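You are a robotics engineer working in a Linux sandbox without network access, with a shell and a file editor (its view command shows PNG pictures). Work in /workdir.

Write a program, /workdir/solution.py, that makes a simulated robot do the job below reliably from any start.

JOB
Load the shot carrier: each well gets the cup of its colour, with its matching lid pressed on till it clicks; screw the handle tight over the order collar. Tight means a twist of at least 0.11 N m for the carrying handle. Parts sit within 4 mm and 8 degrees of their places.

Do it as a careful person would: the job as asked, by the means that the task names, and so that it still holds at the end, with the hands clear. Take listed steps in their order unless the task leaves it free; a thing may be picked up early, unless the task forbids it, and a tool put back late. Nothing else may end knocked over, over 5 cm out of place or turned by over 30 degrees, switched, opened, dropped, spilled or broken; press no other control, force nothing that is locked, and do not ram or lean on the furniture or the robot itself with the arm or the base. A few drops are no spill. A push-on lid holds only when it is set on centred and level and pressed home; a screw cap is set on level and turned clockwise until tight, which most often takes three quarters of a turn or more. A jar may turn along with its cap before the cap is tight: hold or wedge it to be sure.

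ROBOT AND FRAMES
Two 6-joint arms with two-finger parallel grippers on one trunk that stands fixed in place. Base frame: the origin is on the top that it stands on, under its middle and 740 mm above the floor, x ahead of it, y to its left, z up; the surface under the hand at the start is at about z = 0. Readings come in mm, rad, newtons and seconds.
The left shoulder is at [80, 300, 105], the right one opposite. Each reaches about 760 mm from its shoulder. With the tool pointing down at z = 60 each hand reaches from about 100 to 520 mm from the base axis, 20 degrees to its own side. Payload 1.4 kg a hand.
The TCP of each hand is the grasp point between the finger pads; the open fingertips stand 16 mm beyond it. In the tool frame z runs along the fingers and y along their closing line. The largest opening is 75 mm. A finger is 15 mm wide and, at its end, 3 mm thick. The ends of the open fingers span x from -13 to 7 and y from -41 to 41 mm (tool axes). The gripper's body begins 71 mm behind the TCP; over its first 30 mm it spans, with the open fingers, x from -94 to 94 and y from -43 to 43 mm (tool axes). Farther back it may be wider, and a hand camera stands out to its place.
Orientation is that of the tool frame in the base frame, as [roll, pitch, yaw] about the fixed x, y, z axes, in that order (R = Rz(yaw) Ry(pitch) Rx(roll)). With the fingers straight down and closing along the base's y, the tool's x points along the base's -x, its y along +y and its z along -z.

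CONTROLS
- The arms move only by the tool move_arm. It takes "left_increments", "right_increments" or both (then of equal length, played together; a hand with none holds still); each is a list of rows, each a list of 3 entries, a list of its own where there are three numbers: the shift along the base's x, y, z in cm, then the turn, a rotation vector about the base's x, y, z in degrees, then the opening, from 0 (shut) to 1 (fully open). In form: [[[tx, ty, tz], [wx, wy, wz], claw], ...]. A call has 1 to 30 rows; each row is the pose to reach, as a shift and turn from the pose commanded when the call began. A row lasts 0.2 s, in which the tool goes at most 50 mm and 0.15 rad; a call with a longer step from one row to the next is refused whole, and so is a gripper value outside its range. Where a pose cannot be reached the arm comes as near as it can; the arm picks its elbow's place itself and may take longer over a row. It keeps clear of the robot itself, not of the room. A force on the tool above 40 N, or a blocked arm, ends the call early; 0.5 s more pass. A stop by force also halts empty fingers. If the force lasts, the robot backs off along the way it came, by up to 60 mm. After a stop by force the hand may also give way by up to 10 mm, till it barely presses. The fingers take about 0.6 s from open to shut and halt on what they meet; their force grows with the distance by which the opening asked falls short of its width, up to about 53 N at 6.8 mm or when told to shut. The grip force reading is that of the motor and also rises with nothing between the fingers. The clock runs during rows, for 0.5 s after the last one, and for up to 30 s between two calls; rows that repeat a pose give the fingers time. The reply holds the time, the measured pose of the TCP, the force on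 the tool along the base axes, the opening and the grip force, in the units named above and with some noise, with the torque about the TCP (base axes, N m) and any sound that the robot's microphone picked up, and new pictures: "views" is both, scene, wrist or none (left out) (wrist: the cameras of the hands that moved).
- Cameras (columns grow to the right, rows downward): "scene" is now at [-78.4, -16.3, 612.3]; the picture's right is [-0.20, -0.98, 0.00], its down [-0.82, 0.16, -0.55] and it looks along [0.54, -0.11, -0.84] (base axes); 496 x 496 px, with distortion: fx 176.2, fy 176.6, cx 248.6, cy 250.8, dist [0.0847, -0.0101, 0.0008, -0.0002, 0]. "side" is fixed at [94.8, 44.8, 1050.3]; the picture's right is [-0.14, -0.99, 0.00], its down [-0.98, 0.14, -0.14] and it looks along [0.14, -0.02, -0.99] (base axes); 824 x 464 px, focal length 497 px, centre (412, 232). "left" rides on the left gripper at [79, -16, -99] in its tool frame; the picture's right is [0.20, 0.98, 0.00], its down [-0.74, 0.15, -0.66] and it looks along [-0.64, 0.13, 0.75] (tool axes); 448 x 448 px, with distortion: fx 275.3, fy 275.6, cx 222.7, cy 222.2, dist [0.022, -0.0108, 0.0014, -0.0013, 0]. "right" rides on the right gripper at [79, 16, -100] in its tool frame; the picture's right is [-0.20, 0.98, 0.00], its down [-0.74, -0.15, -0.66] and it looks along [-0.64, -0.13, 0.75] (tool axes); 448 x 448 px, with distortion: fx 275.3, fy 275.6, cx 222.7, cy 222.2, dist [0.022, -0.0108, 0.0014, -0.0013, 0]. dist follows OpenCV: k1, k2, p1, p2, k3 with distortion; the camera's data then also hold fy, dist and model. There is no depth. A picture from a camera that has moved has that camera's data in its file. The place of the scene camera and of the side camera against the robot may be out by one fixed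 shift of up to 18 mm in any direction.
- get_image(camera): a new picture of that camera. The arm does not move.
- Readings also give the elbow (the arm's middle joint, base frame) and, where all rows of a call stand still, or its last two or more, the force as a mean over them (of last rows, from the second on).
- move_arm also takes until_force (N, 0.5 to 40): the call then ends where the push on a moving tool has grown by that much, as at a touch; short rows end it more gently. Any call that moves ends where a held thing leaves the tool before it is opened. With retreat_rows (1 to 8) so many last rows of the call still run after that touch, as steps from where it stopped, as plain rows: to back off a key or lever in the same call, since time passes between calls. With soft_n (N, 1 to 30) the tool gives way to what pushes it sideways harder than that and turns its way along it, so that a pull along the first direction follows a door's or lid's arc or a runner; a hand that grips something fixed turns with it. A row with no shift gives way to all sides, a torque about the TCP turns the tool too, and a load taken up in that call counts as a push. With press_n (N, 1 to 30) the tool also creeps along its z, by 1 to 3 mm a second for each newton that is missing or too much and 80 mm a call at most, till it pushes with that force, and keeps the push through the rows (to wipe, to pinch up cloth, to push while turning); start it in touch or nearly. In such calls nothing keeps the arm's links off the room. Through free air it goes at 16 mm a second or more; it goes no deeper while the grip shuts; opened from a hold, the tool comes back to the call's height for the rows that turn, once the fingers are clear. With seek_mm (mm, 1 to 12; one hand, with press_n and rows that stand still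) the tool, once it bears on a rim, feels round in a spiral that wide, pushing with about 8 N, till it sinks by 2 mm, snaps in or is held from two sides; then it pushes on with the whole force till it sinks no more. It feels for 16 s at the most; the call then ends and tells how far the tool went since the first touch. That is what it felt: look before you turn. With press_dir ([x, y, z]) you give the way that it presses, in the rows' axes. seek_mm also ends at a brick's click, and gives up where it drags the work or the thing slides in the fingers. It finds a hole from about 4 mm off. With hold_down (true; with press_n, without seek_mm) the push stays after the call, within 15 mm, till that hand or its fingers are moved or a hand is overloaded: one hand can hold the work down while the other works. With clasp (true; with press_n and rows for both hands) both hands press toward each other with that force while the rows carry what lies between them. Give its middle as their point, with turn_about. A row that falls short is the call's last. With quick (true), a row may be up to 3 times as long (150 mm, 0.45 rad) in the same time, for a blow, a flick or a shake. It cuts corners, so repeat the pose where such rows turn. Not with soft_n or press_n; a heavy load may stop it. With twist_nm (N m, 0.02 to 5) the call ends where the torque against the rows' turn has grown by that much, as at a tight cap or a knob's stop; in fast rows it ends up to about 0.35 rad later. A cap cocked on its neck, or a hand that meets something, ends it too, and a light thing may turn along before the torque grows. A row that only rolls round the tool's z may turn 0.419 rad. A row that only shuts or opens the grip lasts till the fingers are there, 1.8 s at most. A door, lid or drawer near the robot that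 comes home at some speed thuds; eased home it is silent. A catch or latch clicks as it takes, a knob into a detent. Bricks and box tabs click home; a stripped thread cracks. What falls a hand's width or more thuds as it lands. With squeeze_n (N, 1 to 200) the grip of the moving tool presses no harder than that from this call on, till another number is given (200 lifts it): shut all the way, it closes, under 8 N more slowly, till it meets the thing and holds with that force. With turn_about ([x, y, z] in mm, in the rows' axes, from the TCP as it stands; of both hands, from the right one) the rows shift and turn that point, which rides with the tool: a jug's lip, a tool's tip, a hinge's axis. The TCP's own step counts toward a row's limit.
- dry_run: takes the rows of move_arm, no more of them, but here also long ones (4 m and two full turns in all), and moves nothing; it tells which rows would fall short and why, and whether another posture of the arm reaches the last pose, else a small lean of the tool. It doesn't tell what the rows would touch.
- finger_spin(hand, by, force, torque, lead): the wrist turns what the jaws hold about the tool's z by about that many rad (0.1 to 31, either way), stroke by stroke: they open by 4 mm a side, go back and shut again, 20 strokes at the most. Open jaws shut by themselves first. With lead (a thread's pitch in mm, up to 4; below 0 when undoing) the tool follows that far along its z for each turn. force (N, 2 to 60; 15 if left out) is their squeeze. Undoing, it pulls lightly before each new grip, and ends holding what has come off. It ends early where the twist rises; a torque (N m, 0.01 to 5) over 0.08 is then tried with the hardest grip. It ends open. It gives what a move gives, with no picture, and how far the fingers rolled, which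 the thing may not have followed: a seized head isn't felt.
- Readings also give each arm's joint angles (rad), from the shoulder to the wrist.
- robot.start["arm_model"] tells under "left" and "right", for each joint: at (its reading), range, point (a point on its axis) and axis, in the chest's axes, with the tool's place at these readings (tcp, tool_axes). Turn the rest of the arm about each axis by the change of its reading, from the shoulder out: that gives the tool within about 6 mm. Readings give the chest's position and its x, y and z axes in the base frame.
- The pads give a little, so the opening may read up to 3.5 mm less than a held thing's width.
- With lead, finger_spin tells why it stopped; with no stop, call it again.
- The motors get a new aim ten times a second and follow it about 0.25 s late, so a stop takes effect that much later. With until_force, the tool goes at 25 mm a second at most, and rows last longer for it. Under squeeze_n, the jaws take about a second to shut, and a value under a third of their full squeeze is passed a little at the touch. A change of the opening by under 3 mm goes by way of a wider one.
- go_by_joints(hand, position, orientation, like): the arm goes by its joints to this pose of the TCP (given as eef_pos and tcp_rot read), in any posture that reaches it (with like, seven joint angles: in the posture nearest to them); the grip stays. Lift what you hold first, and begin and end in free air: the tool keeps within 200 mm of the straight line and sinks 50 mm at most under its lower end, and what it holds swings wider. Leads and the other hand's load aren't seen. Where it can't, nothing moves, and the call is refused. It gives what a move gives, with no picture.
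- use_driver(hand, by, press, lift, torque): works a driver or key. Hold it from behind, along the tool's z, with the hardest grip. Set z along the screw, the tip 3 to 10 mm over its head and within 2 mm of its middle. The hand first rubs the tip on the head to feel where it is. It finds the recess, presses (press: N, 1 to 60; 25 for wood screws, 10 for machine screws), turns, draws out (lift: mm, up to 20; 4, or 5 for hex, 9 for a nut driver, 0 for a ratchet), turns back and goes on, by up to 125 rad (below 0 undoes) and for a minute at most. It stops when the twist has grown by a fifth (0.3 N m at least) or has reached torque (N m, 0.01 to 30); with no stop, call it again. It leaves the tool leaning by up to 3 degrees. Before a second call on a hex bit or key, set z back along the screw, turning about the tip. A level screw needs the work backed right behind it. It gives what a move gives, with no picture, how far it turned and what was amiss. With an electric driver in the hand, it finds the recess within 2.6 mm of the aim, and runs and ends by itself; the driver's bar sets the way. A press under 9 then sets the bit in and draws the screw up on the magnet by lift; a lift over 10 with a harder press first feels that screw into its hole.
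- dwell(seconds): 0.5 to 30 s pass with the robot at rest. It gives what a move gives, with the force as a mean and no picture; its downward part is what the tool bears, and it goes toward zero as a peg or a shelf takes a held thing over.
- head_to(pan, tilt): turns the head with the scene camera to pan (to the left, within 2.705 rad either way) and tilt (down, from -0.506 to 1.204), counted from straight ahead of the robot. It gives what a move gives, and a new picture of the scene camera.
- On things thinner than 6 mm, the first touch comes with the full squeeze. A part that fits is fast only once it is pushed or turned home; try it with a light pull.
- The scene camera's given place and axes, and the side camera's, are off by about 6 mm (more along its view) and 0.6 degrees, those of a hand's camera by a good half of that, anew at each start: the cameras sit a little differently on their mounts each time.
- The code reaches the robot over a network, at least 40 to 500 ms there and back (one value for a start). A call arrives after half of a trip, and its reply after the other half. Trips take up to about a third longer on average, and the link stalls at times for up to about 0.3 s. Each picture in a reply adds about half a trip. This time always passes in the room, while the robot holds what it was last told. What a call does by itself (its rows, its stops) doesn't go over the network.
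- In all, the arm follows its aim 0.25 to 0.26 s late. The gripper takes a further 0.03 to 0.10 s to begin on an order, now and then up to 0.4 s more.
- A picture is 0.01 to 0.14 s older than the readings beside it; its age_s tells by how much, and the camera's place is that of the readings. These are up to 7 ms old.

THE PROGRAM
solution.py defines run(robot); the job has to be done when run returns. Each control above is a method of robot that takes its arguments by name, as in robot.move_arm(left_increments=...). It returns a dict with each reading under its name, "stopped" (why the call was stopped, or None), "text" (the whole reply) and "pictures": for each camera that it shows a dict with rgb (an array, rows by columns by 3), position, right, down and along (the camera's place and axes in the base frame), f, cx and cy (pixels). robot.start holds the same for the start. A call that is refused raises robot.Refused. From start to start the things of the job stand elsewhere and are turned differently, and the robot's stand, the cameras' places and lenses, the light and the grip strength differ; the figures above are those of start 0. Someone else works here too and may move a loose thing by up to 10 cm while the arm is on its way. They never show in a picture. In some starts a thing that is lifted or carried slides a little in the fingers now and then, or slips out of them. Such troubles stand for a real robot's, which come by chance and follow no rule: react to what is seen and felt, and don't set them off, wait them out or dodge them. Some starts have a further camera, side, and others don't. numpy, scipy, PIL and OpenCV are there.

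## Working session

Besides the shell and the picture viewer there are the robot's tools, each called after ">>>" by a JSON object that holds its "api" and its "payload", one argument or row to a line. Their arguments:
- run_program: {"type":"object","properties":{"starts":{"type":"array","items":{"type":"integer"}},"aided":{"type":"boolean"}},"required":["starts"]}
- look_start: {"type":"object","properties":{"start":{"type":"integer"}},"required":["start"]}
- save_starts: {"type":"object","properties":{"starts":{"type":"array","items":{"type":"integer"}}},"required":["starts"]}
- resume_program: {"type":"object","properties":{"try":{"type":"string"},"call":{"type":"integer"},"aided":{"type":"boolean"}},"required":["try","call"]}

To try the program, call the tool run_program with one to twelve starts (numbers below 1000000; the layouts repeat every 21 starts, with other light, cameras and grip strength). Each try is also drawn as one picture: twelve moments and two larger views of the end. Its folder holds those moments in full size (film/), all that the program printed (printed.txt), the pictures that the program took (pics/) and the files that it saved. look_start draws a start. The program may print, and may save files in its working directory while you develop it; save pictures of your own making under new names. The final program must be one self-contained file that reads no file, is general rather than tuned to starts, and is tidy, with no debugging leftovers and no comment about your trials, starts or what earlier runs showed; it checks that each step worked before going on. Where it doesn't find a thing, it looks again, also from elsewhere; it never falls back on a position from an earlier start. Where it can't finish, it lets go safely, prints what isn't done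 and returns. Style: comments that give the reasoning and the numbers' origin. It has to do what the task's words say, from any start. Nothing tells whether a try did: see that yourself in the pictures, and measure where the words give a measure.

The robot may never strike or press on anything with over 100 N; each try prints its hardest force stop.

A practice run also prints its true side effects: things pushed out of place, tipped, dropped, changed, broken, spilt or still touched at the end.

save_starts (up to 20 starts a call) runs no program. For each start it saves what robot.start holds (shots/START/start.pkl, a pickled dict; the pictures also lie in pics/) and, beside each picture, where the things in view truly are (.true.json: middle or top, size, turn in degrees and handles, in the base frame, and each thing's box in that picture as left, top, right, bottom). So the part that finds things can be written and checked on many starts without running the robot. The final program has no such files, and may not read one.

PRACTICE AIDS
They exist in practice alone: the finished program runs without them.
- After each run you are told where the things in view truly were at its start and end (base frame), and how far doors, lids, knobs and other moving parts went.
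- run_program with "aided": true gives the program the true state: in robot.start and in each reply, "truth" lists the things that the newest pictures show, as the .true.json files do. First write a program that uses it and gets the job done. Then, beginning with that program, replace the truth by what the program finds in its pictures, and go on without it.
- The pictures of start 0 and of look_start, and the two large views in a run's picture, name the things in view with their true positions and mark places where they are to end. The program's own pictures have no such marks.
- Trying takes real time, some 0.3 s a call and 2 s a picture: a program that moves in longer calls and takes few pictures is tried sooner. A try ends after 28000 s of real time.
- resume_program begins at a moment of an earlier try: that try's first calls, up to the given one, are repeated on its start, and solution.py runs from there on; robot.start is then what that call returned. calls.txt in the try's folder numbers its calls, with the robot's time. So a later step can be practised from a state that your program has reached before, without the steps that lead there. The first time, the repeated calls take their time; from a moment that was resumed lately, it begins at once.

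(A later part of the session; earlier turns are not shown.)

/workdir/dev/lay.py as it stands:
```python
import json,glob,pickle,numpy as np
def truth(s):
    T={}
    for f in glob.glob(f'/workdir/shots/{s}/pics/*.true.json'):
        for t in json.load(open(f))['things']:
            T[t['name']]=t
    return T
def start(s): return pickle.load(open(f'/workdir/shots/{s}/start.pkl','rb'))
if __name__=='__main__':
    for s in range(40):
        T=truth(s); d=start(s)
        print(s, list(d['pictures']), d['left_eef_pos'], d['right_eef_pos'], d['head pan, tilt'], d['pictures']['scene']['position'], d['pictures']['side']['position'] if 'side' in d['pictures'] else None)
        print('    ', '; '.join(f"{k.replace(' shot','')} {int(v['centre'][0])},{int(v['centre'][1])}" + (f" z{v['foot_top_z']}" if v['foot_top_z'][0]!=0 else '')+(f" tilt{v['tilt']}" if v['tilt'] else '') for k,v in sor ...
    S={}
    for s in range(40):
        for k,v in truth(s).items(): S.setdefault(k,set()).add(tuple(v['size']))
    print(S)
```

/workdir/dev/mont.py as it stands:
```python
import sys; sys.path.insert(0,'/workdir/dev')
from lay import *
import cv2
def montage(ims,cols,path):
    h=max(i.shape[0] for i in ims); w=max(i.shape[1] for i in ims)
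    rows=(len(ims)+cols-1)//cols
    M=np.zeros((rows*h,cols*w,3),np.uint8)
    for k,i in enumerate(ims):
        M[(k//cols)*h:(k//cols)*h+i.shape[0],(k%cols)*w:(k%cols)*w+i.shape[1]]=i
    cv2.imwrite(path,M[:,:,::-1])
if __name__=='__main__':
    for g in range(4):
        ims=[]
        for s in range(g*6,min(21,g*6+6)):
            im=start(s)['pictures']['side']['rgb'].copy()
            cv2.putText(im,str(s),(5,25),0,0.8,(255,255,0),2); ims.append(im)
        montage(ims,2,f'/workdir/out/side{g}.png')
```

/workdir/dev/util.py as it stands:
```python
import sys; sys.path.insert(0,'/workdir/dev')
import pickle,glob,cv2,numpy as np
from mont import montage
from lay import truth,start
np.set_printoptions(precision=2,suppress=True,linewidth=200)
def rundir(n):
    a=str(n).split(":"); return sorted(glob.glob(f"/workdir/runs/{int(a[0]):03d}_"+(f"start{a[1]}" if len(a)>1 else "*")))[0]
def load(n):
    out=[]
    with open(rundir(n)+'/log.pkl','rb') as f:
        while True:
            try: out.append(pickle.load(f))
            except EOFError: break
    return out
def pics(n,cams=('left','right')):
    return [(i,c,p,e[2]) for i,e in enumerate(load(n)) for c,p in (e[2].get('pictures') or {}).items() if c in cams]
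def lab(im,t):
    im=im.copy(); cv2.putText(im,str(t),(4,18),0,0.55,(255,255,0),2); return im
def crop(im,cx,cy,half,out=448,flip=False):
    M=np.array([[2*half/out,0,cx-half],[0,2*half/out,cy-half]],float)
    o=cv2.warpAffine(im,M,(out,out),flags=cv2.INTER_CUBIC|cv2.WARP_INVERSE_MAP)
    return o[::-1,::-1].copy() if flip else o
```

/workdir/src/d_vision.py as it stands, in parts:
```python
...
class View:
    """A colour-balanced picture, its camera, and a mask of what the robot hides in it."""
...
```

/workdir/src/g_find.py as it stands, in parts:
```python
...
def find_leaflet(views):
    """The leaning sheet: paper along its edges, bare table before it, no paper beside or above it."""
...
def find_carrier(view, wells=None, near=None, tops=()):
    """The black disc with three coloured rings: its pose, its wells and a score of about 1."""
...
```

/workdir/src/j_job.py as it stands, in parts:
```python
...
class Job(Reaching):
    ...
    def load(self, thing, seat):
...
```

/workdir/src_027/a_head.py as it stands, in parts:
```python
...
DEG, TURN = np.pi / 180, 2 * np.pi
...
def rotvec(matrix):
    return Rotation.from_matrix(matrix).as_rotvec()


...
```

>>> {"api": "run_program", "payload": {
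  "starts": [1000,1001,1002,1003,1004,1005,1006,1007,1008,1009,1010,1011],
  "aided": false
}}

```text
start 1000: the program ran to its end; ended at 1139 s after 512 calls; force stops 0; side effects: none; picture: runs/035_start1000/film.png
truly, at the start (base frame, mm): shot carrier middle [389.0, 24.0, 25.0], turned 162.0 degrees; green shot cup middle [357.0, -234.0, 26.0], turned -170.0 degrees; yellow shot cup middle [295.0, 348.0, 26.0], turned 10.0 degrees; red shot cup middle [210.0, 78.0, 26.0], turned 108.0 degrees; order collar middle [577.0, -325.0, 10.0], turned 112.0 degrees; green shot lid middle [243.0, -296.0, 6.0], turned 108.0 degrees; yellow shot lid middle [162.0, -11.0, 6.0], turned 123.0 degrees; red shot lid middle [323.0, -420.0, 6.0], turned 6.0 degrees; carrying handle middle [218.0, -193.0, 52.0], turned -37.0 degrees; blue shot lid middle [400.0, -330.0, 6.0], turned -90.0 degrees; blue shot cup middle [420.0, 230.0, 26.0], turned -90.0 degrees; leaflet middle [649.0, 7.0, 133.0], turned -88.0 degrees
truly, at the end (base frame, mm): shot carrier middle [389.0, 24.0, 25.0], turned 162.0 degrees; green shot cup middle [355.0, 60.0, 42.0], turned -131.0 degrees; yellow shot cup middle [373.0, -23.0, 42.0], turned -45.0 degrees; red shot cup middle [438.0, 35.0, 42.0], turned 134.0 degrees; order collar middle [389.0, 24.0, 26.0], turned -152.0 degrees; green shot lid middle [355.0, 60.0, 66.0], turned -171.0 degrees; yellow shot lid middle [373.0, -23.0, 66.0], turned 94.0 degrees; red shot lid middle [438.0, 35.0, 66.0], turned 73.0 degrees; carrying handle middle [389.0, 24.0, 88.0], turned 24.0 degrees; blue shot lid middle [400.0, -330.0, 6.0], turned -90.0 degrees; blue shot cup middle [420.0, 230.0, 26.0], turned -90.0 degrees
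The carrier is loaded and its handle is tight.

start 1001: the program ran to its end; ended at 1155 s after 476 calls; force stops 0; side effects: none; picture: runs/035_start1001/film.png
truly, at the start (base frame, mm): shot carrier middle [455.0, -6.0, 25.0], turned 5.0 degrees; green shot cup middle [217.0, -61.0, 26.0], turned -24.0 degrees; yellow shot cup middle [200.0, 232.0, 26.0], turned 21.0 degrees; red shot cup middle [202.0, 65.0, 26.0], turned 62.0 degrees; order collar middle [307.0, -26.0, 10.0], turned -6.0 degrees; green shot lid middle [310.0, 168.0, 6.0], turned -31.0 degrees; yellow shot lid middle [304.0, -160.0, 6.0], turned 93.0 degrees; red shot lid middle [241.0, -283.0, 6.0], turned -160.0 degrees; carrying handle middle [398.0, -175.0, 52.0], turned -138.0 degrees; blue shot cup middle [420.0, 280.0, 26.0], turned -90.0 degrees; blue shot lid middle [400.0, -280.0, 6.0], turned -90.0 degrees; leaflet middle [659.0, 10.0, 133.0], turned -90.0 degrees
truly, at the end (base frame, mm): shot carrier middle [455.0, -6.0, 25.0], turned 5.0 degrees; green shot cup middle [501.0, -27.0, 42.0], turned -49.0 degrees; yellow shot cup middle [451.0, 43.0, 42.0], turned -16.0 degrees; red shot cup middle [413.0, -34.0, 42.0], turned 28.0 degrees; order collar middle [455.0, -6.0, 26.0], turned 3.0 degrees; green shot lid middle [501.0, -27.0, 66.0], turned -71.0 degrees; yellow shot lid middle [451.0, 43.0, 66.0], turned 114.0 degrees; red shot lid middle [413.0, -34.0, 66.0], turned -96.0 degrees; carrying handle middle [455.0, -6.0, 88.0], turned -102.0 degrees; blue shot lid middle [400.0, -280.0, 6.0], turned -90.0 degrees; blue shot cup middle [420.0, 280.0, 26.0], turned -90.0 degrees
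The carrier is loaded and its handle is tight.

start 1002: the program ran to its end; ended at 946 s after 429 calls; force stops 0; side effects: none; picture: runs/035_start1002/film.png
truly, at the start (base frame, mm): shot carrier middle [417.0, 11.0, 25.0], turned 7.0 degrees; green shot cup middle [278.0, 195.0, 26.0], turned 11.0 degrees; yellow shot cup middle [502.0, 172.0, 26.0], turned -132.0 degrees; red shot cup middle [274.0, 85.0, 26.0], turned 71.0 degrees; order collar middle [422.0, -139.0, 10.0], turned 104.0 degrees; green shot lid middle [302.0, -172.0, 6.0], turned 71.0 degrees; yellow shot lid middle [148.0, 87.0, 6.0], turned -64.0 degrees; red shot lid middle [219.0, -152.0, 6.0], turned 87.0 degrees; carrying handle middle [533.0, -263.0, 52.0], turned 153.0 degrees; blue shot cup middle [420.0, 330.0, 26.0], turned -90.0 degrees; blue shot lid middle [400.0, -230.0, 6.0], turned -90.0 degrees; leaflet middle [666.0, 36.0, 133.0], turned -91.0 degrees
truly, at the end (base frame, mm): shot carrier middle [417.0, 11.0, 25.0], turned 7.0 degrees; green shot cup middle [462.0, -9.0, 42.0], turned 0.0 degrees; yellow shot cup middle [410.0, 61.0, 42.0], turned -149.0 degrees; red shot cup middle [376.0, -19.0, 42.0], turned 53.0 degrees; order collar middle [417.0, 11.0, 26.0], turned 140.0 degrees; green shot lid middle [462.0, -9.0, 66.0], turned 80.0 degrees; yellow shot lid middle [410.0, 61.0, 66.0], turned -24.0 degrees; red shot lid middle [376.0, -19.0, 66.0], turned 95.0 degrees; carrying handle middle [417.0, 11.0, 88.0], turned -152.0 degrees; blue shot cup middle [420.0, 330.0, 26.0], turned -90.0 degrees; blue shot lid middle [400.0, -230.0, 6.0], turned -90.0 degrees
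The carrier is loaded and its handle is tight.

start 1003: the program ran to its end; ended at 1051 s after 427 calls; force stops 0; side effects: none; picture: runs/035_start1003/film.png
truly, at the start (base frame, mm): shot carrier middle [426.0, -60.0, 25.0], turned 95.0 degrees; green shot cup middle [258.0, 76.0, 26.0], turned -148.0 degrees; yellow shot cup middle [302.0, 283.0, 26.0], turned -102.0 degrees; red shot cup middle [431.0, 84.0, 26.0], turned -125.0 degrees; order collar middle [427.0, -215.0, 10.0], turned -6.0 degrees; green shot lid middle [280.0, -47.0, 6.0], turned 77.0 degrees; yellow shot lid middle [338.0, -230.0, 6.0], turned 126.0 degrees; red shot lid middle [307.0, -343.0, 6.0], turned -42.0 degrees; carrying handle middle [201.0, -62.0, 52.0], turned 160.0 degrees; blue shot cup middle [420.0, 230.0, 26.0], turned -90.0 degrees; blue shot lid middle [400.0, -330.0, 6.0], turned -90.0 degrees; leaflet middle [641.0, -23.0, 133.0], turned -91.0 degrees
truly, at the end (base frame, mm): shot carrier middle [426.0, -59.0, 25.0], turned 95.0 degrees; green shot cup middle [446.0, -14.0, 42.0], turned -154.0 degrees; yellow shot cup middle [376.0, -65.0, 42.0], turned -147.0 degrees; red shot cup middle [454.0, -101.0, 42.0], turned -154.0 degrees; order collar middle [426.0, -59.0, 26.0], turned 34.0 degrees; green shot lid middle [446.0, -14.0, 66.0], turned 135.0 degrees; yellow shot lid middle [376.0, -65.0, 66.0], turned 166.0 degrees; red shot lid middle [454.0, -101.0, 66.0], turned -5.0 degrees; carrying handle middle [426.0, -59.0, 88.0], turned 162.0 degrees; blue shot lid middle [400.0, -330.0, 6.0], turned -90.0 degrees; blue shot cup middle [420.0, 230.0, 26.0], turned -90.0 degrees
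The carrier is loaded and its handle is tight.

start 1004: the program ran to its end; ended at 977 s after 434 calls; force stops 0; side effects: none; picture: runs/035_start1004/film.png
truly, at the start (base frame, mm): shot carrier middle [226.0, -123.0, 25.0], turned 139.0 degrees; green shot cup middle [344.0, 59.0, 26.0], turned 166.0 degrees; yellow shot cup middle [274.0, 314.0, 26.0], turned -11.0 degrees; red shot cup middle [481.0, 80.0, 26.0], turned -26.0 degrees; order collar middle [410.0, -126.0, 10.0], turned 132.0 degrees; green shot lid middle [500.0, -248.0, 6.0], turned -3.0 degrees; yellow shot lid middle [484.0, -77.0, 6.0], turned 176.0 degrees; red shot lid middle [313.0, -355.0, 6.0], turned -163.0 degrees; carrying handle middle [490.0, -341.0, 52.0], turned 35.0 degrees; blue shot cup middle [420.0, 280.0, 26.0], turned -90.0 degrees; blue shot lid middle [400.0, -280.0, 6.0], turned -90.0 degrees; leaflet middle [659.0, 10.0, 133.0], turned -90.0 degrees
truly, at the end (base frame, mm): shot carrier middle [227.0, -122.0, 25.0], turned 139.0 degrees; green shot cup middle [211.0, -76.0, 42.0], turned 171.0 degrees; yellow shot cup middle [193.0, -159.0, 42.0], turned -88.0 degrees; red shot cup middle [274.0, -133.0, 42.0], turned -61.0 degrees; order collar middle [226.0, -123.0, 26.0], turned 130.0 degrees; green shot lid middle [211.0, -76.0, 66.0], turned -3.0 degrees; yellow shot lid middle [193.0, -159.0, 66.0], turned 175.0 degrees; red shot lid middle [274.0, -133.0, 66.0], turned -112.0 degrees; carrying handle middle [227.0, -122.0, 88.0], turned 129.0 degrees; blue shot cup middle [420.0, 280.0, 26.0], turned -90.0 degrees; blue shot lid middle [400.0, -280.0, 6.0], turned -90.0 degrees
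The carrier is loaded and its handle is tight.

start 1005: the program ran to its end; ended at 1060 s after 454 calls; force stops 0; side effects: none; picture: runs/035_start1005/film.png
truly, at the start (base frame, mm): shot carrier middle [395.0, 199.0, 25.0], turned 87.0 degrees; green shot cup middle [135.0, 96.0, 26.0], turned 178.0 degrees; yellow shot cup middle [219.0, 293.0, 26.0], turned 83.0 degrees; order collar middle [343.0, 72.0, 10.0], turned 139.0 degrees; green shot lid middle [216.0, 201.0, 6.0], turned -32.0 degrees; yellow shot lid middle [597.0, -171.0, 6.0], turned -43.0 degrees; red shot lid middle [161.0, -115.0, 6.0], turned -156.0 degrees; carrying handle middle [395.0, -231.0, 52.0], turned 22.0 degrees; blue shot cup middle [420.0, 430.0, 26.0], turned -90.0 degrees; blue shot lid middle [400.0, -130.0, 6.0], turned -90.0 degrees; leaflet middle [631.0, 125.0, 133.0], turned -84.0 degrees
truly, at the end (base frame, mm): shot carrier middle [395.0, 199.0, 25.0], turned 87.0 degrees; green shot cup middle [421.0, 241.0, 42.0], turned -106.0 degrees; yellow shot cup middle [345.0, 202.0, 42.0], turned 25.0 degrees; red shot cup middle [417.0, 154.0, 42.0], turned 140.0 degrees; order collar middle [395.0, 199.0, 26.0], turned 153.0 degrees; green shot lid middle [421.0, 241.0, 66.0], turned -37.0 degrees; yellow shot lid middle [345.0, 202.0, 66.0], turned -5.0 degrees; red shot lid middle [417.0, 154.0, 66.0], turned -100.0 degrees; carrying handle middle [395.0, 199.0, 88.0], turned 133.0 degrees; blue shot cup middle [420.0, 430.0, 26.0], turned -90.0 degrees; blue shot lid middle [400.0, -130.0, 6.0], turned -90.0 degrees
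The carrier is loaded and its handle is tight.

start 1006: the program ran to its end; ended at 1181 s after 465 calls; force stops 0; side effects: none; picture: runs/035_start1006/film.png
truly, at the start (base frame, mm): shot carrier middle [417.0, -34.0, 25.0], turned -121.0 degrees; green shot cup middle [203.0, 267.0, 26.0], turned -63.0 degrees; yellow shot cup middle [305.0, 368.0, 26.0], turned 69.0 degrees; red shot cup middle [495.0, 173.0, 26.0], turned 69.0 degrees; order collar middle [517.0, -206.0, 10.0], turned -76.0 degrees; green shot lid middle [188.0, 125.0, 6.0], turned 39.0 degrees; yellow shot lid middle [275.0, -227.0, 6.0], turned 151.0 degrees; red shot lid middle [246.0, -17.0, 6.0], turned -86.0 degrees; carrying handle middle [484.0, -328.0, 52.0], turned -114.0 degrees; blue shot cup middle [420.0, 330.0, 26.0], turned -90.0 degrees; blue shot lid middle [400.0, -230.0, 6.0], turned -90.0 degrees; leaflet middle [655.0, 80.0, 133.0], turned -89.0 degrees
truly, at the end (base frame, mm): shot carrier middle [418.0, -34.0, 25.0], turned -121.0 degrees; green shot cup middle [373.0, -58.0, 42.0], turned -139.0 degrees; yellow shot cup middle [460.0, -60.0, 42.0], turned -11.0 degrees; red shot cup middle [417.0, 16.0, 42.0], turned 47.0 degrees; order collar middle [417.0, -35.0, 26.0], turned -30.0 degrees; green shot lid middle [373.0, -58.0, 66.0], turned 23.0 degrees; yellow shot lid middle [460.0, -60.0, 66.0], turned 164.0 degrees; red shot lid middle [417.0, 16.0, 66.0], turned -66.0 degrees; carrying handle middle [418.0, -34.0, 88.0], turned -45.0 degrees; blue shot cup middle [420.0, 330.0, 26.0], turned -90.0 degrees; blue shot lid middle [400.0, -230.0, 6.0], turned -90.0 degrees
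The carrier is loaded and its handle is tight.

start 1007: the program ran to its end; ended at 6 s after 7 calls; force stops 0; side effects: none; picture: runs/035_start1007/film.png
truly, at the start (base frame, mm): shot carrier middle [340.0, -49.0, 25.0], turned 162.0 degrees; green shot cup middle [206.0, 273.0, 26.0], turned -6.0 degrees; yellow shot cup middle [377.0, 224.0, 26.0], turned -19.0 degrees; red shot cup middle [506.0, -78.0, 26.0], turned 17.0 degrees; order collar middle [182.0, 29.0, 10.0], turned 170.0 degrees; green shot lid middle [495.0, -194.0, 6.0], turned -157.0 degrees; yellow shot lid middle [319.0, -212.0, 6.0], turned -6.0 degrees; red shot lid middle [206.0, -251.0, 6.0], turned 119.0 degrees; carrying handle middle [488.0, 216.0, 52.0], turned -138.0 degrees; blue shot cup middle [420.0, 330.0, 26.0], turned -90.0 degrees; blue shot lid middle [400.0, -230.0, 6.0], turned -90.0 degrees; leaflet middle [659.0, 60.0, 133.0], turned -90.0 degrees
truly, at the end (base frame, mm): shot carrier middle [340.0, -49.0, 25.0], turned 162.0 degrees; green shot cup middle [206.0, 273.0, 26.0], turned -6.0 degrees; yellow shot cup middle [377.0, 224.0, 26.0], turned -19.0 degrees; red shot cup middle [506.0, -78.0, 26.0], turned 17.0 degrees; order collar middle [182.0, 29.0, 10.0], turned 170.0 degrees; green shot lid middle [495.0, -194.0, 6.0], turned -157.0 degrees; yellow shot lid middle [319.0, -212.0, 6.0], turned -6.0 degrees; red shot lid middle [206.0, -251.0, 6.0], turned 119.0 degrees; carrying handle middle [488.0, 216.0, 52.0], turned -138.0 degrees; blue shot cup middle [420.0, 330.0, 26.0], turned -90.0 degrees; blue shot lid middle [400.0, -230.0, 6.0], turned -90.0 degrees; leaflet middle [659.0, 60.0, 133.0], turned -90.0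 degrees
Stopped: the left camera does not see the carrier well.  Not loaded: collar, yellow cup, red cup, green cup, yellow lid, red lid, green lid, handle.

start 1008: the program ran to its end; ended at 1013 s after 437 calls; force stops 0; side effects: none; picture: runs/035_start1008/film.png
truly, at the start (base frame, mm): shot carrier middle [400.0, -102.0, 25.0], turned -70.0 degrees; green shot cup middle [301.0, 46.0, 26.0], turned 18.0 degrees; yellow shot cup middle [203.0, 221.0, 26.0], turned -10.0 degrees; red shot cup middle [218.0, -145.0, 26.0], turned 55.0 degrees; order collar middle [402.0, -263.0, 10.0], turned -35.0 degrees; green shot lid middle [426.0, -465.0, 6.0], turned -27.0 degrees; yellow shot lid middle [207.0, 45.0, 6.0], turned -46.0 degrees; red shot lid middle [588.0, -286.0, 6.0], turned 3.0 degrees; carrying handle middle [248.0, -291.0, 52.0], turned 93.0 degrees; blue shot cup middle [420.0, 230.0, 26.0], turned -90.0 degrees; blue shot lid middle [400.0, -330.0, 6.0], turned -90.0 degrees; leaflet middle [644.0, 41.0, 133.0], turned -91.0 degrees
truly, at the end (base frame, mm): shot carrier middle [401.0, -102.0, 25.0], turned -70.0 degrees; green shot cup middle [391.0, -152.0, 42.0], turned -17.0 degrees; yellow shot cup middle [447.0, -85.0, 42.0], turned -123.0 degrees; red shot cup middle [362.0, -70.0, 42.0], turned 50.0 degrees; order collar middle [401.0, -102.0, 26.0], turned -32.0 degrees; green shot lid middle [391.0, -152.0, 66.0], turned 20.0 degrees; yellow shot lid middle [447.0, -85.0, 66.0], turned -83.0 degrees; red shot lid middle [362.0, -70.0, 66.0], turned 38.0 degrees; carrying handle middle [401.0, -102.0, 88.0], turned 168.0 degrees; blue shot lid middle [400.0, -330.0, 6.0], turned -90.0 degrees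; blue shot cup middle [420.0, 230.0, 26.0], turned -90.0 degrees
The carrier is loaded and its handle is tight.

start 1009: the program ran to its end; ended at 1348 s after 541 calls; force stops 0; side effects: none; picture: runs/035_start1009/film.png
truly, at the start (base frame, mm): shot carrier middle [415.0, -53.0, 25.0], turned -169.0 degrees; green shot cup middle [600.0, 57.0, 26.0], turned -107.0 degrees; yellow shot cup middle [767.0, 37.0, 26.0], turned -104.0 degrees; red shot cup middle [511.0, -194.0, 26.0], turned -122.0 degrees; order collar middle [309.0, -210.0, 10.0], turned 114.0 degrees; green shot lid middle [255.0, 5.0, 6.0], turned -146.0 degrees; yellow shot lid middle [276.0, 154.0, 6.0], turned -166.0 degrees; red shot lid middle [76.0, -123.0, 6.0], turned -44.0 degrees; carrying handle middle [87.0, -160.0, 52.0], turned 127.0 degrees; leaflet middle [444.0, -357.0, 133.0], turned -180.0 degrees; blue shot lid middle [170.0, -100.0, 6.0], turned 180.0 degrees; blue shot cup middle [730.0, -120.0, 26.0], turned 180.0 degrees
truly, at the end (base frame, mm): shot carrier middle [412.0, -49.0, 25.0], turned -174.0 degrees; green shot cup middle [365.0, -30.0, 42.0], turned -134.0 degrees; yellow shot cup middle [418.0, -100.0, 42.0], turned -101.0 degrees; red shot cup middle [451.0, -20.0, 42.0], turned -103.0 degrees; order collar middle [412.0, -50.0, 26.0], turned 176.0 degrees; green shot lid middle [365.0, -30.0, 66.0], turned -168.0 degrees; yellow shot lid middle [418.0, -100.0, 66.0], turned 153.0 degrees; red shot lid middle [451.0, -20.0, 66.0], turned -72.0 degrees; carrying handle middle [412.0, -49.0, 88.0], turned 153.0 degrees; blue shot lid middle [170.0, -100.0, 6.0], turned 180.0 degrees; leaflet middle [444.0, -357.0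, 133.0], turned -180.0 degrees
The carrier is loaded and its handle is tight.

start 1010: the program ran to its end; ended at 208 s after 89 calls; force stops 0; side effects: none; picture: runs/035_start1010/film.png
truly, at the start (base frame, mm): shot carrier middle [402.0, -62.0, 25.0], turned -76.0 degrees; green shot cup middle [183.0, -126.0, 26.0], turned 92.0 degrees; yellow shot cup middle [398.0, 135.0, 26.0], turned 12.0 degrees; red shot cup middle [336.0, 215.0, 26.0], turned -108.0 degrees; order collar middle [413.0, -248.0, 10.0], turned -150.0 degrees; green shot lid middle [274.0, 133.0, 6.0], turned -95.0 degrees; yellow shot lid middle [226.0, -233.0, 6.0], turned -86.0 degrees; red shot lid middle [254.0, -338.0, 6.0], turned 111.0 degrees; carrying handle middle [143.0, -219.0, 52.0], turned -147.0 degrees; blue shot cup middle [420.0, 230.0, 26.0], turned -90.0 degrees; blue shot lid middle [400.0, -330.0, 6.0], turned -90.0 degrees; leaflet middle [630.0, 2.0, 133.0], turned -89.0 degrees
truly, at the end (base frame, mm): shot carrier middle [402.0, -62.0, 25.0], turned -76.0 degrees; green shot cup middle [183.0, -126.0, 26.0], turned 92.0 degrees; yellow shot cup middle [398.0, 135.0, 26.0], turned 12.0 degrees; red shot cup middle [336.0, 215.0, 26.0], turned -108.0 degrees; order collar middle [413.0, -248.0, 10.0], turned -150.0 degrees; green shot lid middle [274.0, 133.0, 6.0], turned -95.0 degrees; yellow shot lid middle [226.0, -233.0, 6.0], turned -86.0 degrees; red shot lid middle [254.0, -338.0, 6.0], turned 111.0 degrees; carrying handle middle [143.0, -219.0, 52.0], turned -147.0 degrees; blue shot lid middle [400.0, -330.0, 6.0], turned -90.0 degrees; blue shot cup middle [420.0, 230.0, 26.0], turned -90.0 degrees
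Stopped: the green cup is nowhere to be seen.  Not loaded: collar, yellow cup, red cup, green cup, yellow lid, red lid, green lid, handle.

start 1011: the program ran to its end; ended at 895 s after 399 calls; force stops 0; side effects: none; picture: runs/035_start1011/film.png
truly, at the start (base frame, mm): shot carrier middle [286.0, -36.0, 25.0], turned -88.0 degrees; green shot cup middle [149.0, -158.0, 26.0], turned 46.0 degrees; yellow shot cup middle [348.0, 106.0, 26.0], turned -14.0 degrees; red shot cup middle [184.0, 196.0, 26.0], turned -65.0 degrees; order collar middle [480.0, -283.0, 10.0], turned 122.0 degrees; green shot lid middle [423.0, -110.0, 6.0], turned 126.0 degrees; yellow shot lid middle [203.0, 106.0, 6.0], turned -135.0 degrees; red shot lid middle [300.0, -191.0, 6.0], turned -25.0 degrees; carrying handle middle [129.0, 9.0, 52.0], turned 97.0 degrees; blue shot cup middle [370.0, 280.0, 26.0], turned -90.0 degrees; blue shot lid middle [350.0, -280.0, 6.0], turned -90.0 degrees; leaflet middle [598.0, 15.0, 133.0], turned -93.0 degrees
truly, at the end (base frame, mm): shot carrier middle [286.0, -35.0, 25.0], turned -88.0 degrees; green shot cup middle [262.0, -79.0, 42.0], turned 65.0 degrees; yellow shot cup middle [335.0, -33.0, 42.0], turned -32.0 degrees; red shot cup middle [259.0, 7.0, 42.0], turned -109.0 degrees; order collar middle [286.0, -35.0, 26.0], turned 169.0 degrees; green shot lid middle [262.0, -79.0, 66.0], turned 96.0 degrees; yellow shot lid middle [335.0, -33.0, 66.0], turned -131.0 degrees; red shot lid middle [259.0, 7.0, 66.0], turned 7.0 degrees; carrying handle middle [286.0, -35.0, 88.0], turned 110.0 degrees; blue shot cup middle [370.0, 280.0, 26.0], turned -90.0 degrees; blue shot lid middle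 [350.0, -280.0, 6.0], turned -90.0 degrees
The carrier is loaded and its handle is tight.
```

```bash
cd /workdir/runs; ls 035_start1007 035_start1007/pics; cat 035_start1007/calls.txt | cut -c1-200; ls 035_start1010/pics | head -80 | tr '\n' ' '; cat /workdir/dev/lib.py | head -90; cat /workdir/dev/rec.py
```

```text
035_start1007:
calls.txt
film
film.png
pics
printed.txt
solution.py

035_start1007/pics:
000_left.json
000_left.png
000_right.json
000_right.png
000_scene.json
000_scene.png
000_side.json
000_side.png
003_scene.json
003_scene.png
004_scene.json
004_scene.png
005_scene.json
005_scene.png
006_scene.json
006_scene.png
007_scene.json
007_scene.png
1 1.3 s move_arm
2 2.5 s move_arm
3 2.7 s get_image
4 3.8 s get_image
5 4.5 s get_image
6 5.0 s get_image
7 5.5 s get_image
000_left.json 000_left.png 000_right.json 000_right.png 000_scene.json 000_scene.png 000_side.json 000_side.png 003_scene.json 003_scene.png 007_scene.json 007_scene.png 011_left.json 011_left.png 013_left.json 013_left.png 016_left.json 016_left.png 019_left.json 019_left.png 022_left.json 022_left.png 024_left.json 024_left.png 027_left.json 027_left.png 029_left.json 029_left.png 032_left.json 032_left.png 035_left.json 035_left.png 037_left.json 037_left.png 040_scene.json 040_scene.png 043_right.json 043_right.png 045_right.json 045_right.png 048_right.json 048_right.png 051_right.json 051_right.png 054_right.json 054_right.png 056_right.json 056_right.png 059_right.json 059_right.png 061_right.json 061_right.png 064_right.json 064_right.png 067_right.json 067_right.png 069_right.json 069_right.png 072_scene.json 072_scene.png 076_right.json 076_right.png 079_right.json 079_right.png 081_right.json 081_right.png 085_left.json 085_left.png 088_left.json 088_left.png 090_left.json 090_left.png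 092_left.json 092_left.png 096_right.json 096_right.png 099_right.json 099_right.png 101_right.json 101_right.png import glob
_src=''.join(open(f).read() for f in sorted(glob.glob('/workdir/src/*.py')))
exec(compile(_src,'src','exec'))
import sys; sys.path.insert(0,'/workdir/dev')
from util import load,pics,lab,crop,montage,truth,start,rundir
import pickle
def overlay(view,solids,pose,half=None,out=400,text='',edges=True):
    pts,px,n,st=outline(view,solids,pose)
    if len(px)==0: return lab(np.zeros((out,out,3),np.uint8),text)
    c=(px.max(0)+px.min(0))/2; half=half or max(20,(px.max(0)-px.min(0)).max()/2+10)
    im=crop(view.rgb.clip(0,255).astype(np.uint8),c[0],c[1],half,out)
    e,f=find_edges(view,px,n,st,2)
    for P,col in (((e[f],(255,0,255)),) if edges else ())+((px,(0,255,255)),):
        for x,y in (P-c+half)*out/(2*half): cv2.circle(im,(int(round(x)),int(round(y))),1,col,-1)
    return lab(im[::-1,::-1].copy(),text)
def kindof(name):
    w=name.split()
    return (w[2],w[0]) if len(w)==3 else (w[-1],None)
class Fake:
    def __init__(s,start): s.start=start
    def get_image(s,camera): return s.r
def fakeview(arm,reply):
    arm.robot.r=reply; return arm.look()
def showmask(v):
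    im=v.rgb.clip(0,255).astype(np.uint8); cs,_=cv2.findContours((v.hidden>0.5).astype(np.uint8),cv2.RETR_LIST,cv2.CHAIN_APPROX_NONE); cv2.drawContours(im,cs,-1,(0,255,255),1); return im[::-1,::-1].copy()
exec(open('/workdir/dev/rec.py').read())
def _un(x):
    if isinstance(x,tuple):
        if x[0]=='Pose': return Pose(x[1],x[2])
        if x[0]=='Solid': return Solid(*x[1])
        if x[0]=='View':
            v=View.__new__(View); vars(v).update({k:_un(w) for k,w in x[1].items()}); v.rgb=cv2.imdecode(v.rgb,1).astype(np.float32)/np.float32(0.6); v.hidden=np.unpackbits(v.hidden).reshape(v.rgb.shape[:2]).astype(np.float32); v.maps={}; return v
        if x[0]=='Obj':
            c=globals()[x[1]]; o=c.__new__(c); vars(o).update(_un(x[2])); return o
    if isinstance(x,dict): return {k:_un(v) for k,v in x.items()}
    if isinstance(x,list): return [_un(v) for v in x]
    return x
def kept(run,tags=None,lo=0,hi=1e9):
    out=[]
    with open(rundir(run)+'/keep.pkl','rb') as f:
        while True:
            try: tag,n,kw=pickle.load(f)
            except EOFError: break
            if (tags is None or tag in tags) and lo<=n<=hi: out.append(_types.SimpleNamespace(tag=tag,n=n,**_un(kw)))
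    return out
def cached(kind,test=lambda run,tag,n:True):
    for run,tag,n,kw in pickle.load(open(f'/workdir/out/cache_{kind}.pkl','rb')):
        if test(run,tag,n): yield _types.SimpleNamespace(run=run,tag=tag,n=n,**_un(kw))
def sequences(kind,part=0,parts=1):
    cur=[]; i=0
    for k in cached(kind):
        if k.tag=='locate' and k.span==15:
            if cur and i%parts==part: yield cur
            cur=[]; i+=1
        cur.append(k)
    if cur and i%parts==part: yield cur
import pickle, time as _time, types as _types, traceback as _tb, builtins as _b
np.set_printoptions(precision=2,suppress=True,linewidth=200)
_R=[None]
class Rec:
    """records every call (development only)"""
    def __init__(s,robot):
        s._r=robot; s.start=robot.start; s.Refused=robot.Refused; s.n=0; s.t=0; s.truth={}; _R[0]=s
        s._f=open('log.pkl','wb'); s._put(('start',{},robot.start,None)); s.tag=None
    def _put(s,x):
        r=dict(x[2])
        if x[0]!='start': r['pictures']={c:{k:(cv2.imencode('.jpg',v,[1,97])[1] if k=='rgb' else v) for k,v in p.items()} for c,p in (r.get('pictures') or {}).items()}
        pickle.dump((x[0],x[1],r,x[3]),s._f); s._f.flush()
    def __getattr__(s,name):
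        fn=getattr(s._r,name)
        def call(**kw):
            r=fn(**kw); s.n+=1; s.t=r.get('t',s.t); s._put((name,kw,r,s.tag))
            for t in r.get('truth') or []: s.truth[t['name']]=t
            odd={k:v for k,v in r.items() if v and not any(w in k for w in ('text','eef_pos','tcp_rot','_force','wrist_torque','grip_width','joint','elbow','chest','head pan','truth','pictures','mean force','stops so far')) and k!='t'}
            if odd: log('   !',name,odd)
            return r
        return call
_out=[None]
def log(*a):
    if _R[0] is None: return _b.print(*a) if __import__('os').environ.get('V') else None
    if _out[0] is None: _out[0]=open('out.txt','w')
    _out[0].write(f'[{_R[0].n} {_R[0].t:.0f}s] '+' '.join(f'{x:.2f}' if isinstance(x,(float,np.floating)) else str(x) for x in a)+'\n'); _out[0].flush()
def _plain(x):
    if isinstance(x,Pose): return ('Pose',x.p,x.R)
    if isinstance(x,View): return ('View',{k:(cv2.imencode('.png',(v*0.6).clip(0,255).round().astype(np.uint8))[1] if k=='rgb' else np.packbits(v>0.5) if k=='hidden' else _plain(v)) for k,v in vars(x).items() if k!='maps'})
    if isinstance(x,(Arm,Thing,Room)): return ('Obj',type(x).__name__,{k:_plain(v) for k,v in vars(x).items() if k!='robot'})
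    if isinstance(x,dict): return {k:_plain(v) for k,v in x.items()}
    if isinstance(x,Solid): return ('Solid',tuple(x))
    if isinstance(x,(list,tuple,set)): return [_plain(v) for v in x]
    return x
def keep(tag,**kw):
    if _R[0] is not None:
        with open('keep.pkl','ab') as f: pickle.dump((tag,_R[0].n,_plain(kw)),f)
def true_rel(name):
    T=_R[0].truth; w=name.split(); k=[n for n in T if all(x in n.split() for x in w)]
    if not k or 'shot carrier' not in T: return None
    t,c=T[k[0]],T['shot carrier']
    return dict(at=t['centre'][:2],z=t['foot_top_z'],tilt=t['tilt'],yaw=t['yaw'],carrier=c['centre'][:2]+[c['yaw']])
def true_miss(job,name,p):
    """true foot minus believed foot, both relative to the carrier; and true tilt"""
    t=_R[0] and true_rel(name)
    if not t: return ''
    c=Pose(t['carrier'][:2]+[0],rot_z(t['carrier'][2]*DEG)); a=np.arctan2(*(job.carrier.R@c.R.T)[1::-1,0]); a=wrap(12*a)/12
    q=job.carrier.p+rot_z(a)@(np.r_[t['at'],t['z'][0]]-c.p)
    return f"T{(q-p).round().astype(int)} t{t['tilt']:.0f}"
def true_screw():
    t=_R[0] and true_rel('handle')
    return f"z{t['z'][0]} t{t['tilt']} y{t['yaw']} c{t['carrier']}" if t else ''
if 'run' in globals():
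    _run=run
    def run(robot):
        try: _run(robot)
        except Exception as e: log(_tb.format_exc()); _b.print('CRASH',repr(e))
```

View /workdir/runs/035_start1007/film.png

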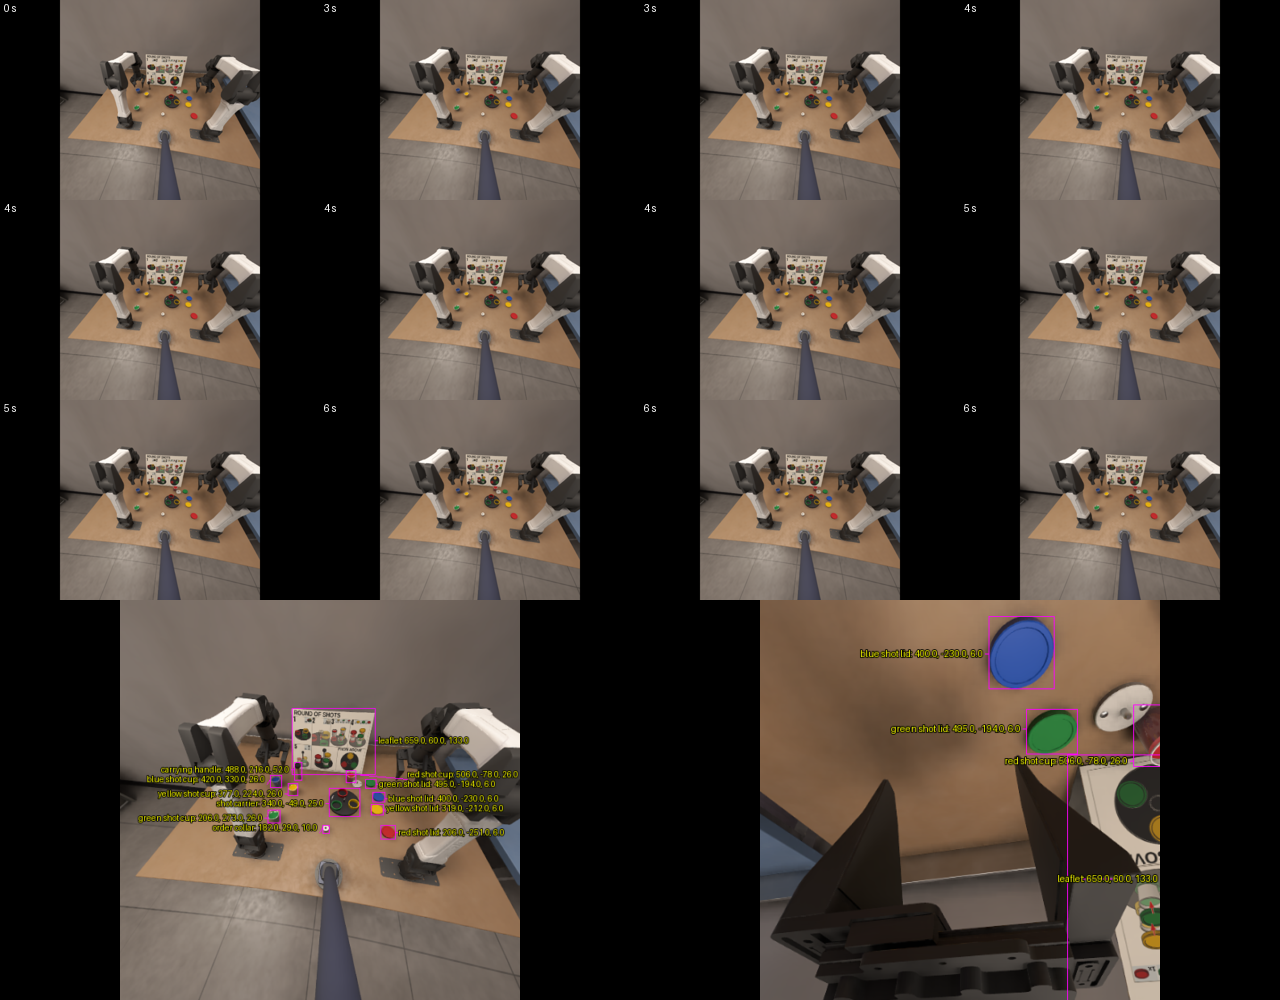

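```bash
cd /workdir/dev; cat util.py; cat /workdir/runs/035_start1007/pics/003_scene.json; ls; ls /workdir/shots | tr '\n' ' '
```

```text
import sys; sys.path.insert(0,'/workdir/dev')
import pickle,glob,cv2,numpy as np
from mont import montage
from lay import truth,start
np.set_printoptions(precision=2,suppress=True,linewidth=200)
def rundir(n):
    a=str(n).split(":"); return sorted(glob.glob(f"/workdir/runs/{int(a[0]):03d}_"+(f"start{a[1]}" if len(a)>1 else "*")))[0]
def load(n):
    out=[]
    with open(rundir(n)+'/log.pkl','rb') as f:
        while True:
            try: out.append(pickle.load(f))
            except EOFError: break
    return out
def pics(n,cams=('left','right')):
    return [(i,c,p,e[2]) for i,e in enumerate(load(n)) for c,p in (e[2].get('pictures') or {}).items() if c in cams]
def lab(im,t):
    im=im.copy(); cv2.putText(im,str(t),(4,18),0,0.55,(255,255,0),2); return im
def crop(im,cx,cy,half,out=448,flip=False):
    M=np.array([[2*half/out,0,cx-half],[0,2*half/out,cy-half]],float)
    o=cv2.warpAffine(im,M,(out,out),flags=cv2.INTER_CUBIC|cv2.WARP_INVERSE_MAP)
    return o[::-1,::-1].copy() if flip else o
{"position": [-77.2, 10.5, 612.6], "right": [0.126, -0.992, 0.0], "down": [-0.8285, -0.1052, -0.55], "along": [0.5457, 0.0693, -0.8351], "f": 170.7, "cx": 248.6, "cy": 250.8, "fy": 171.0, "dist": [0.0847, -0.0101, 0.0008, -0.0002, 0], "model": "radial", "age_s": 0.028}arm0.py
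build.py
cache.py
ed.py
embed.py
kin.py
lay.py
lib.py
mock.py
mont.py
o
press.npy
rec.py
s
show.py
state.py
t1.py
t10.py
t11.py
t12.py
t13.py
t14.py
t15.py
t16.py
t17.py
t18.py
t19.py
t2.py
t20.py
t21.py
t22.py
t23.py
t24.py
t25.py
t26.py
t27.py
t28.py
t29.py
t3.py
t30.py
t31.py
t32.py
t33.py
t34.py
t35.py
t36.py
t37.py
t38.py
t39.py
t4.py
t40.py
t41.py
t42.py
t43.py
t44.py
t45.py
t46.py
t47.py
t48.py
t49.py
t5.py
t50.py
t51.py
t52.py
t53.py
t54.py
t55.py
t56.py
t57.py
t58.py
t59.py
t6.py
t60.py
t61.py
t62.py
t63.py
t64.py
t65.py
t66.py
t7.py
t8.py
t9.py
util.py
vis0.py
x1.py
x2.py
x3.py
x4.py
x5.py
x6.py
x7.py
0 1 10 11 12 13 14 15 16 17 18 19 2 20 21 22 23 24 25 26 27 28 29 3 30 31 32 33 34 35 36 37 38 39 4 5 6 7 8 9 
```

View /workdir/runs/035_start1007/pics/003_scene.png

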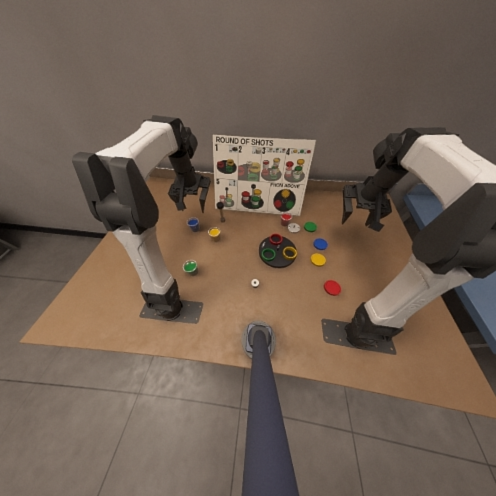

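```bash
cd /workdir/dev; cat > t70.py <<'EOF'
from lib import *
import json
from PIL import Image
def pic(path):
    d=json.load(open(path[:-4]+'.json')); d['rgb']=np.array(Image.open(path).convert('RGB')); return d
if __name__=='__main__':
    p=pic('/workdir/runs/035_start1007/pics/003_scene.png'); v=View(p)
    rgb=p['rgb'].astype(float)
    for n,(x,y) in dict(table=(220,300),table2=(400,380),wall=(250,60),floor=(150,430),paper=(290,145),arm=(150,265)).items():
        c=rgb[y-2:y+3,x-2:x+3].mean((0,1)); print(n,c,c[0]/c[1],c[2]/c[1],c[0]/c[2],v.rgb[y-2:y+3,x-2:x+3].mean((0,1)))
    L,s=find_leaflet([v]); print(L.p,rotvec(L.R)/DEG,s)
    c,w,s=find_carrier(v); print(c.p,list(w),s)
    ims=[]
    for f in sorted(glob.glob('/workdir/runs/035_start1010/pics/*.png')):
        n=int(f.split('/')[-1][:3])
        if n>=72: ims.append(lab(cv2.resize(View(pic(f)).rgb.clip(0,255).astype(np.uint8),(400,400)),f.split('/')[-1]))
    print(len(ims))
    montage(ims,4,'/workdir/out/m.png') 
EOF
cat mont.py; python3 t70.py
```

```text
import sys; sys.path.insert(0,'/workdir/dev')
from lay import *
import cv2
def montage(ims,cols,path):
    h=max(i.shape[0] for i in ims); w=max(i.shape[1] for i in ims)
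    rows=(len(ims)+cols-1)//cols
    M=np.zeros((rows*h,cols*w,3),np.uint8)
    for k,i in enumerate(ims):
        M[(k//cols)*h:(k//cols)*h+i.shape[0],(k%cols)*w:(k%cols)*w+i.shape[1]]=i
    cv2.imwrite(path,M[:,:,::-1])
if __name__=='__main__':
    for g in range(4):
        ims=[]
        for s in range(g*6,min(21,g*6+6)):
            im=start(s)['pictures']['side']['rgb'].copy()
            cv2.putText(im,str(s),(5,25),0,0.8,(255,255,0),2); ims.append(im)
        montage(ims,2,f'/workdir/out/side{g}.png')
table [161.68 126.64  95.8 ] 1.2766898294377764 0.7564750473783954 1.6876826722338205 [238.54 180.03 123.79]
table2 [142.64 107.52  78.48] 1.3266369047619047 0.7299107142857143 1.8175331294597348 [210.45 152.85 101.41]
wall [110.4  95.8  86.2] 1.152400835073069 0.8997912317327766 1.2807424593967518 [162.89 136.19 111.38]
floor [138.32 124.92 112.6 ] 1.1072686519372397 0.9013768812039705 1.2284191829484903 [204.08 177.58 145.49]
paper [183.28 165.48 145.88] 1.1075658689871888 0.8815566835871405 1.2563751028242391 [270.41 235.24 188.5 ]
arm [145.   130.84 119.64] 1.108223784775298 0.9143992662794252 1.2119692410565028 [213.93 186.   154.59]
[205.75 491.25   0.  ] [  0.     0.   -41.06] 0.8404413498938084
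[330.5 -60.5   0. ] ['yellow', 'red', 'green'] 0.8387743611820042
16
```

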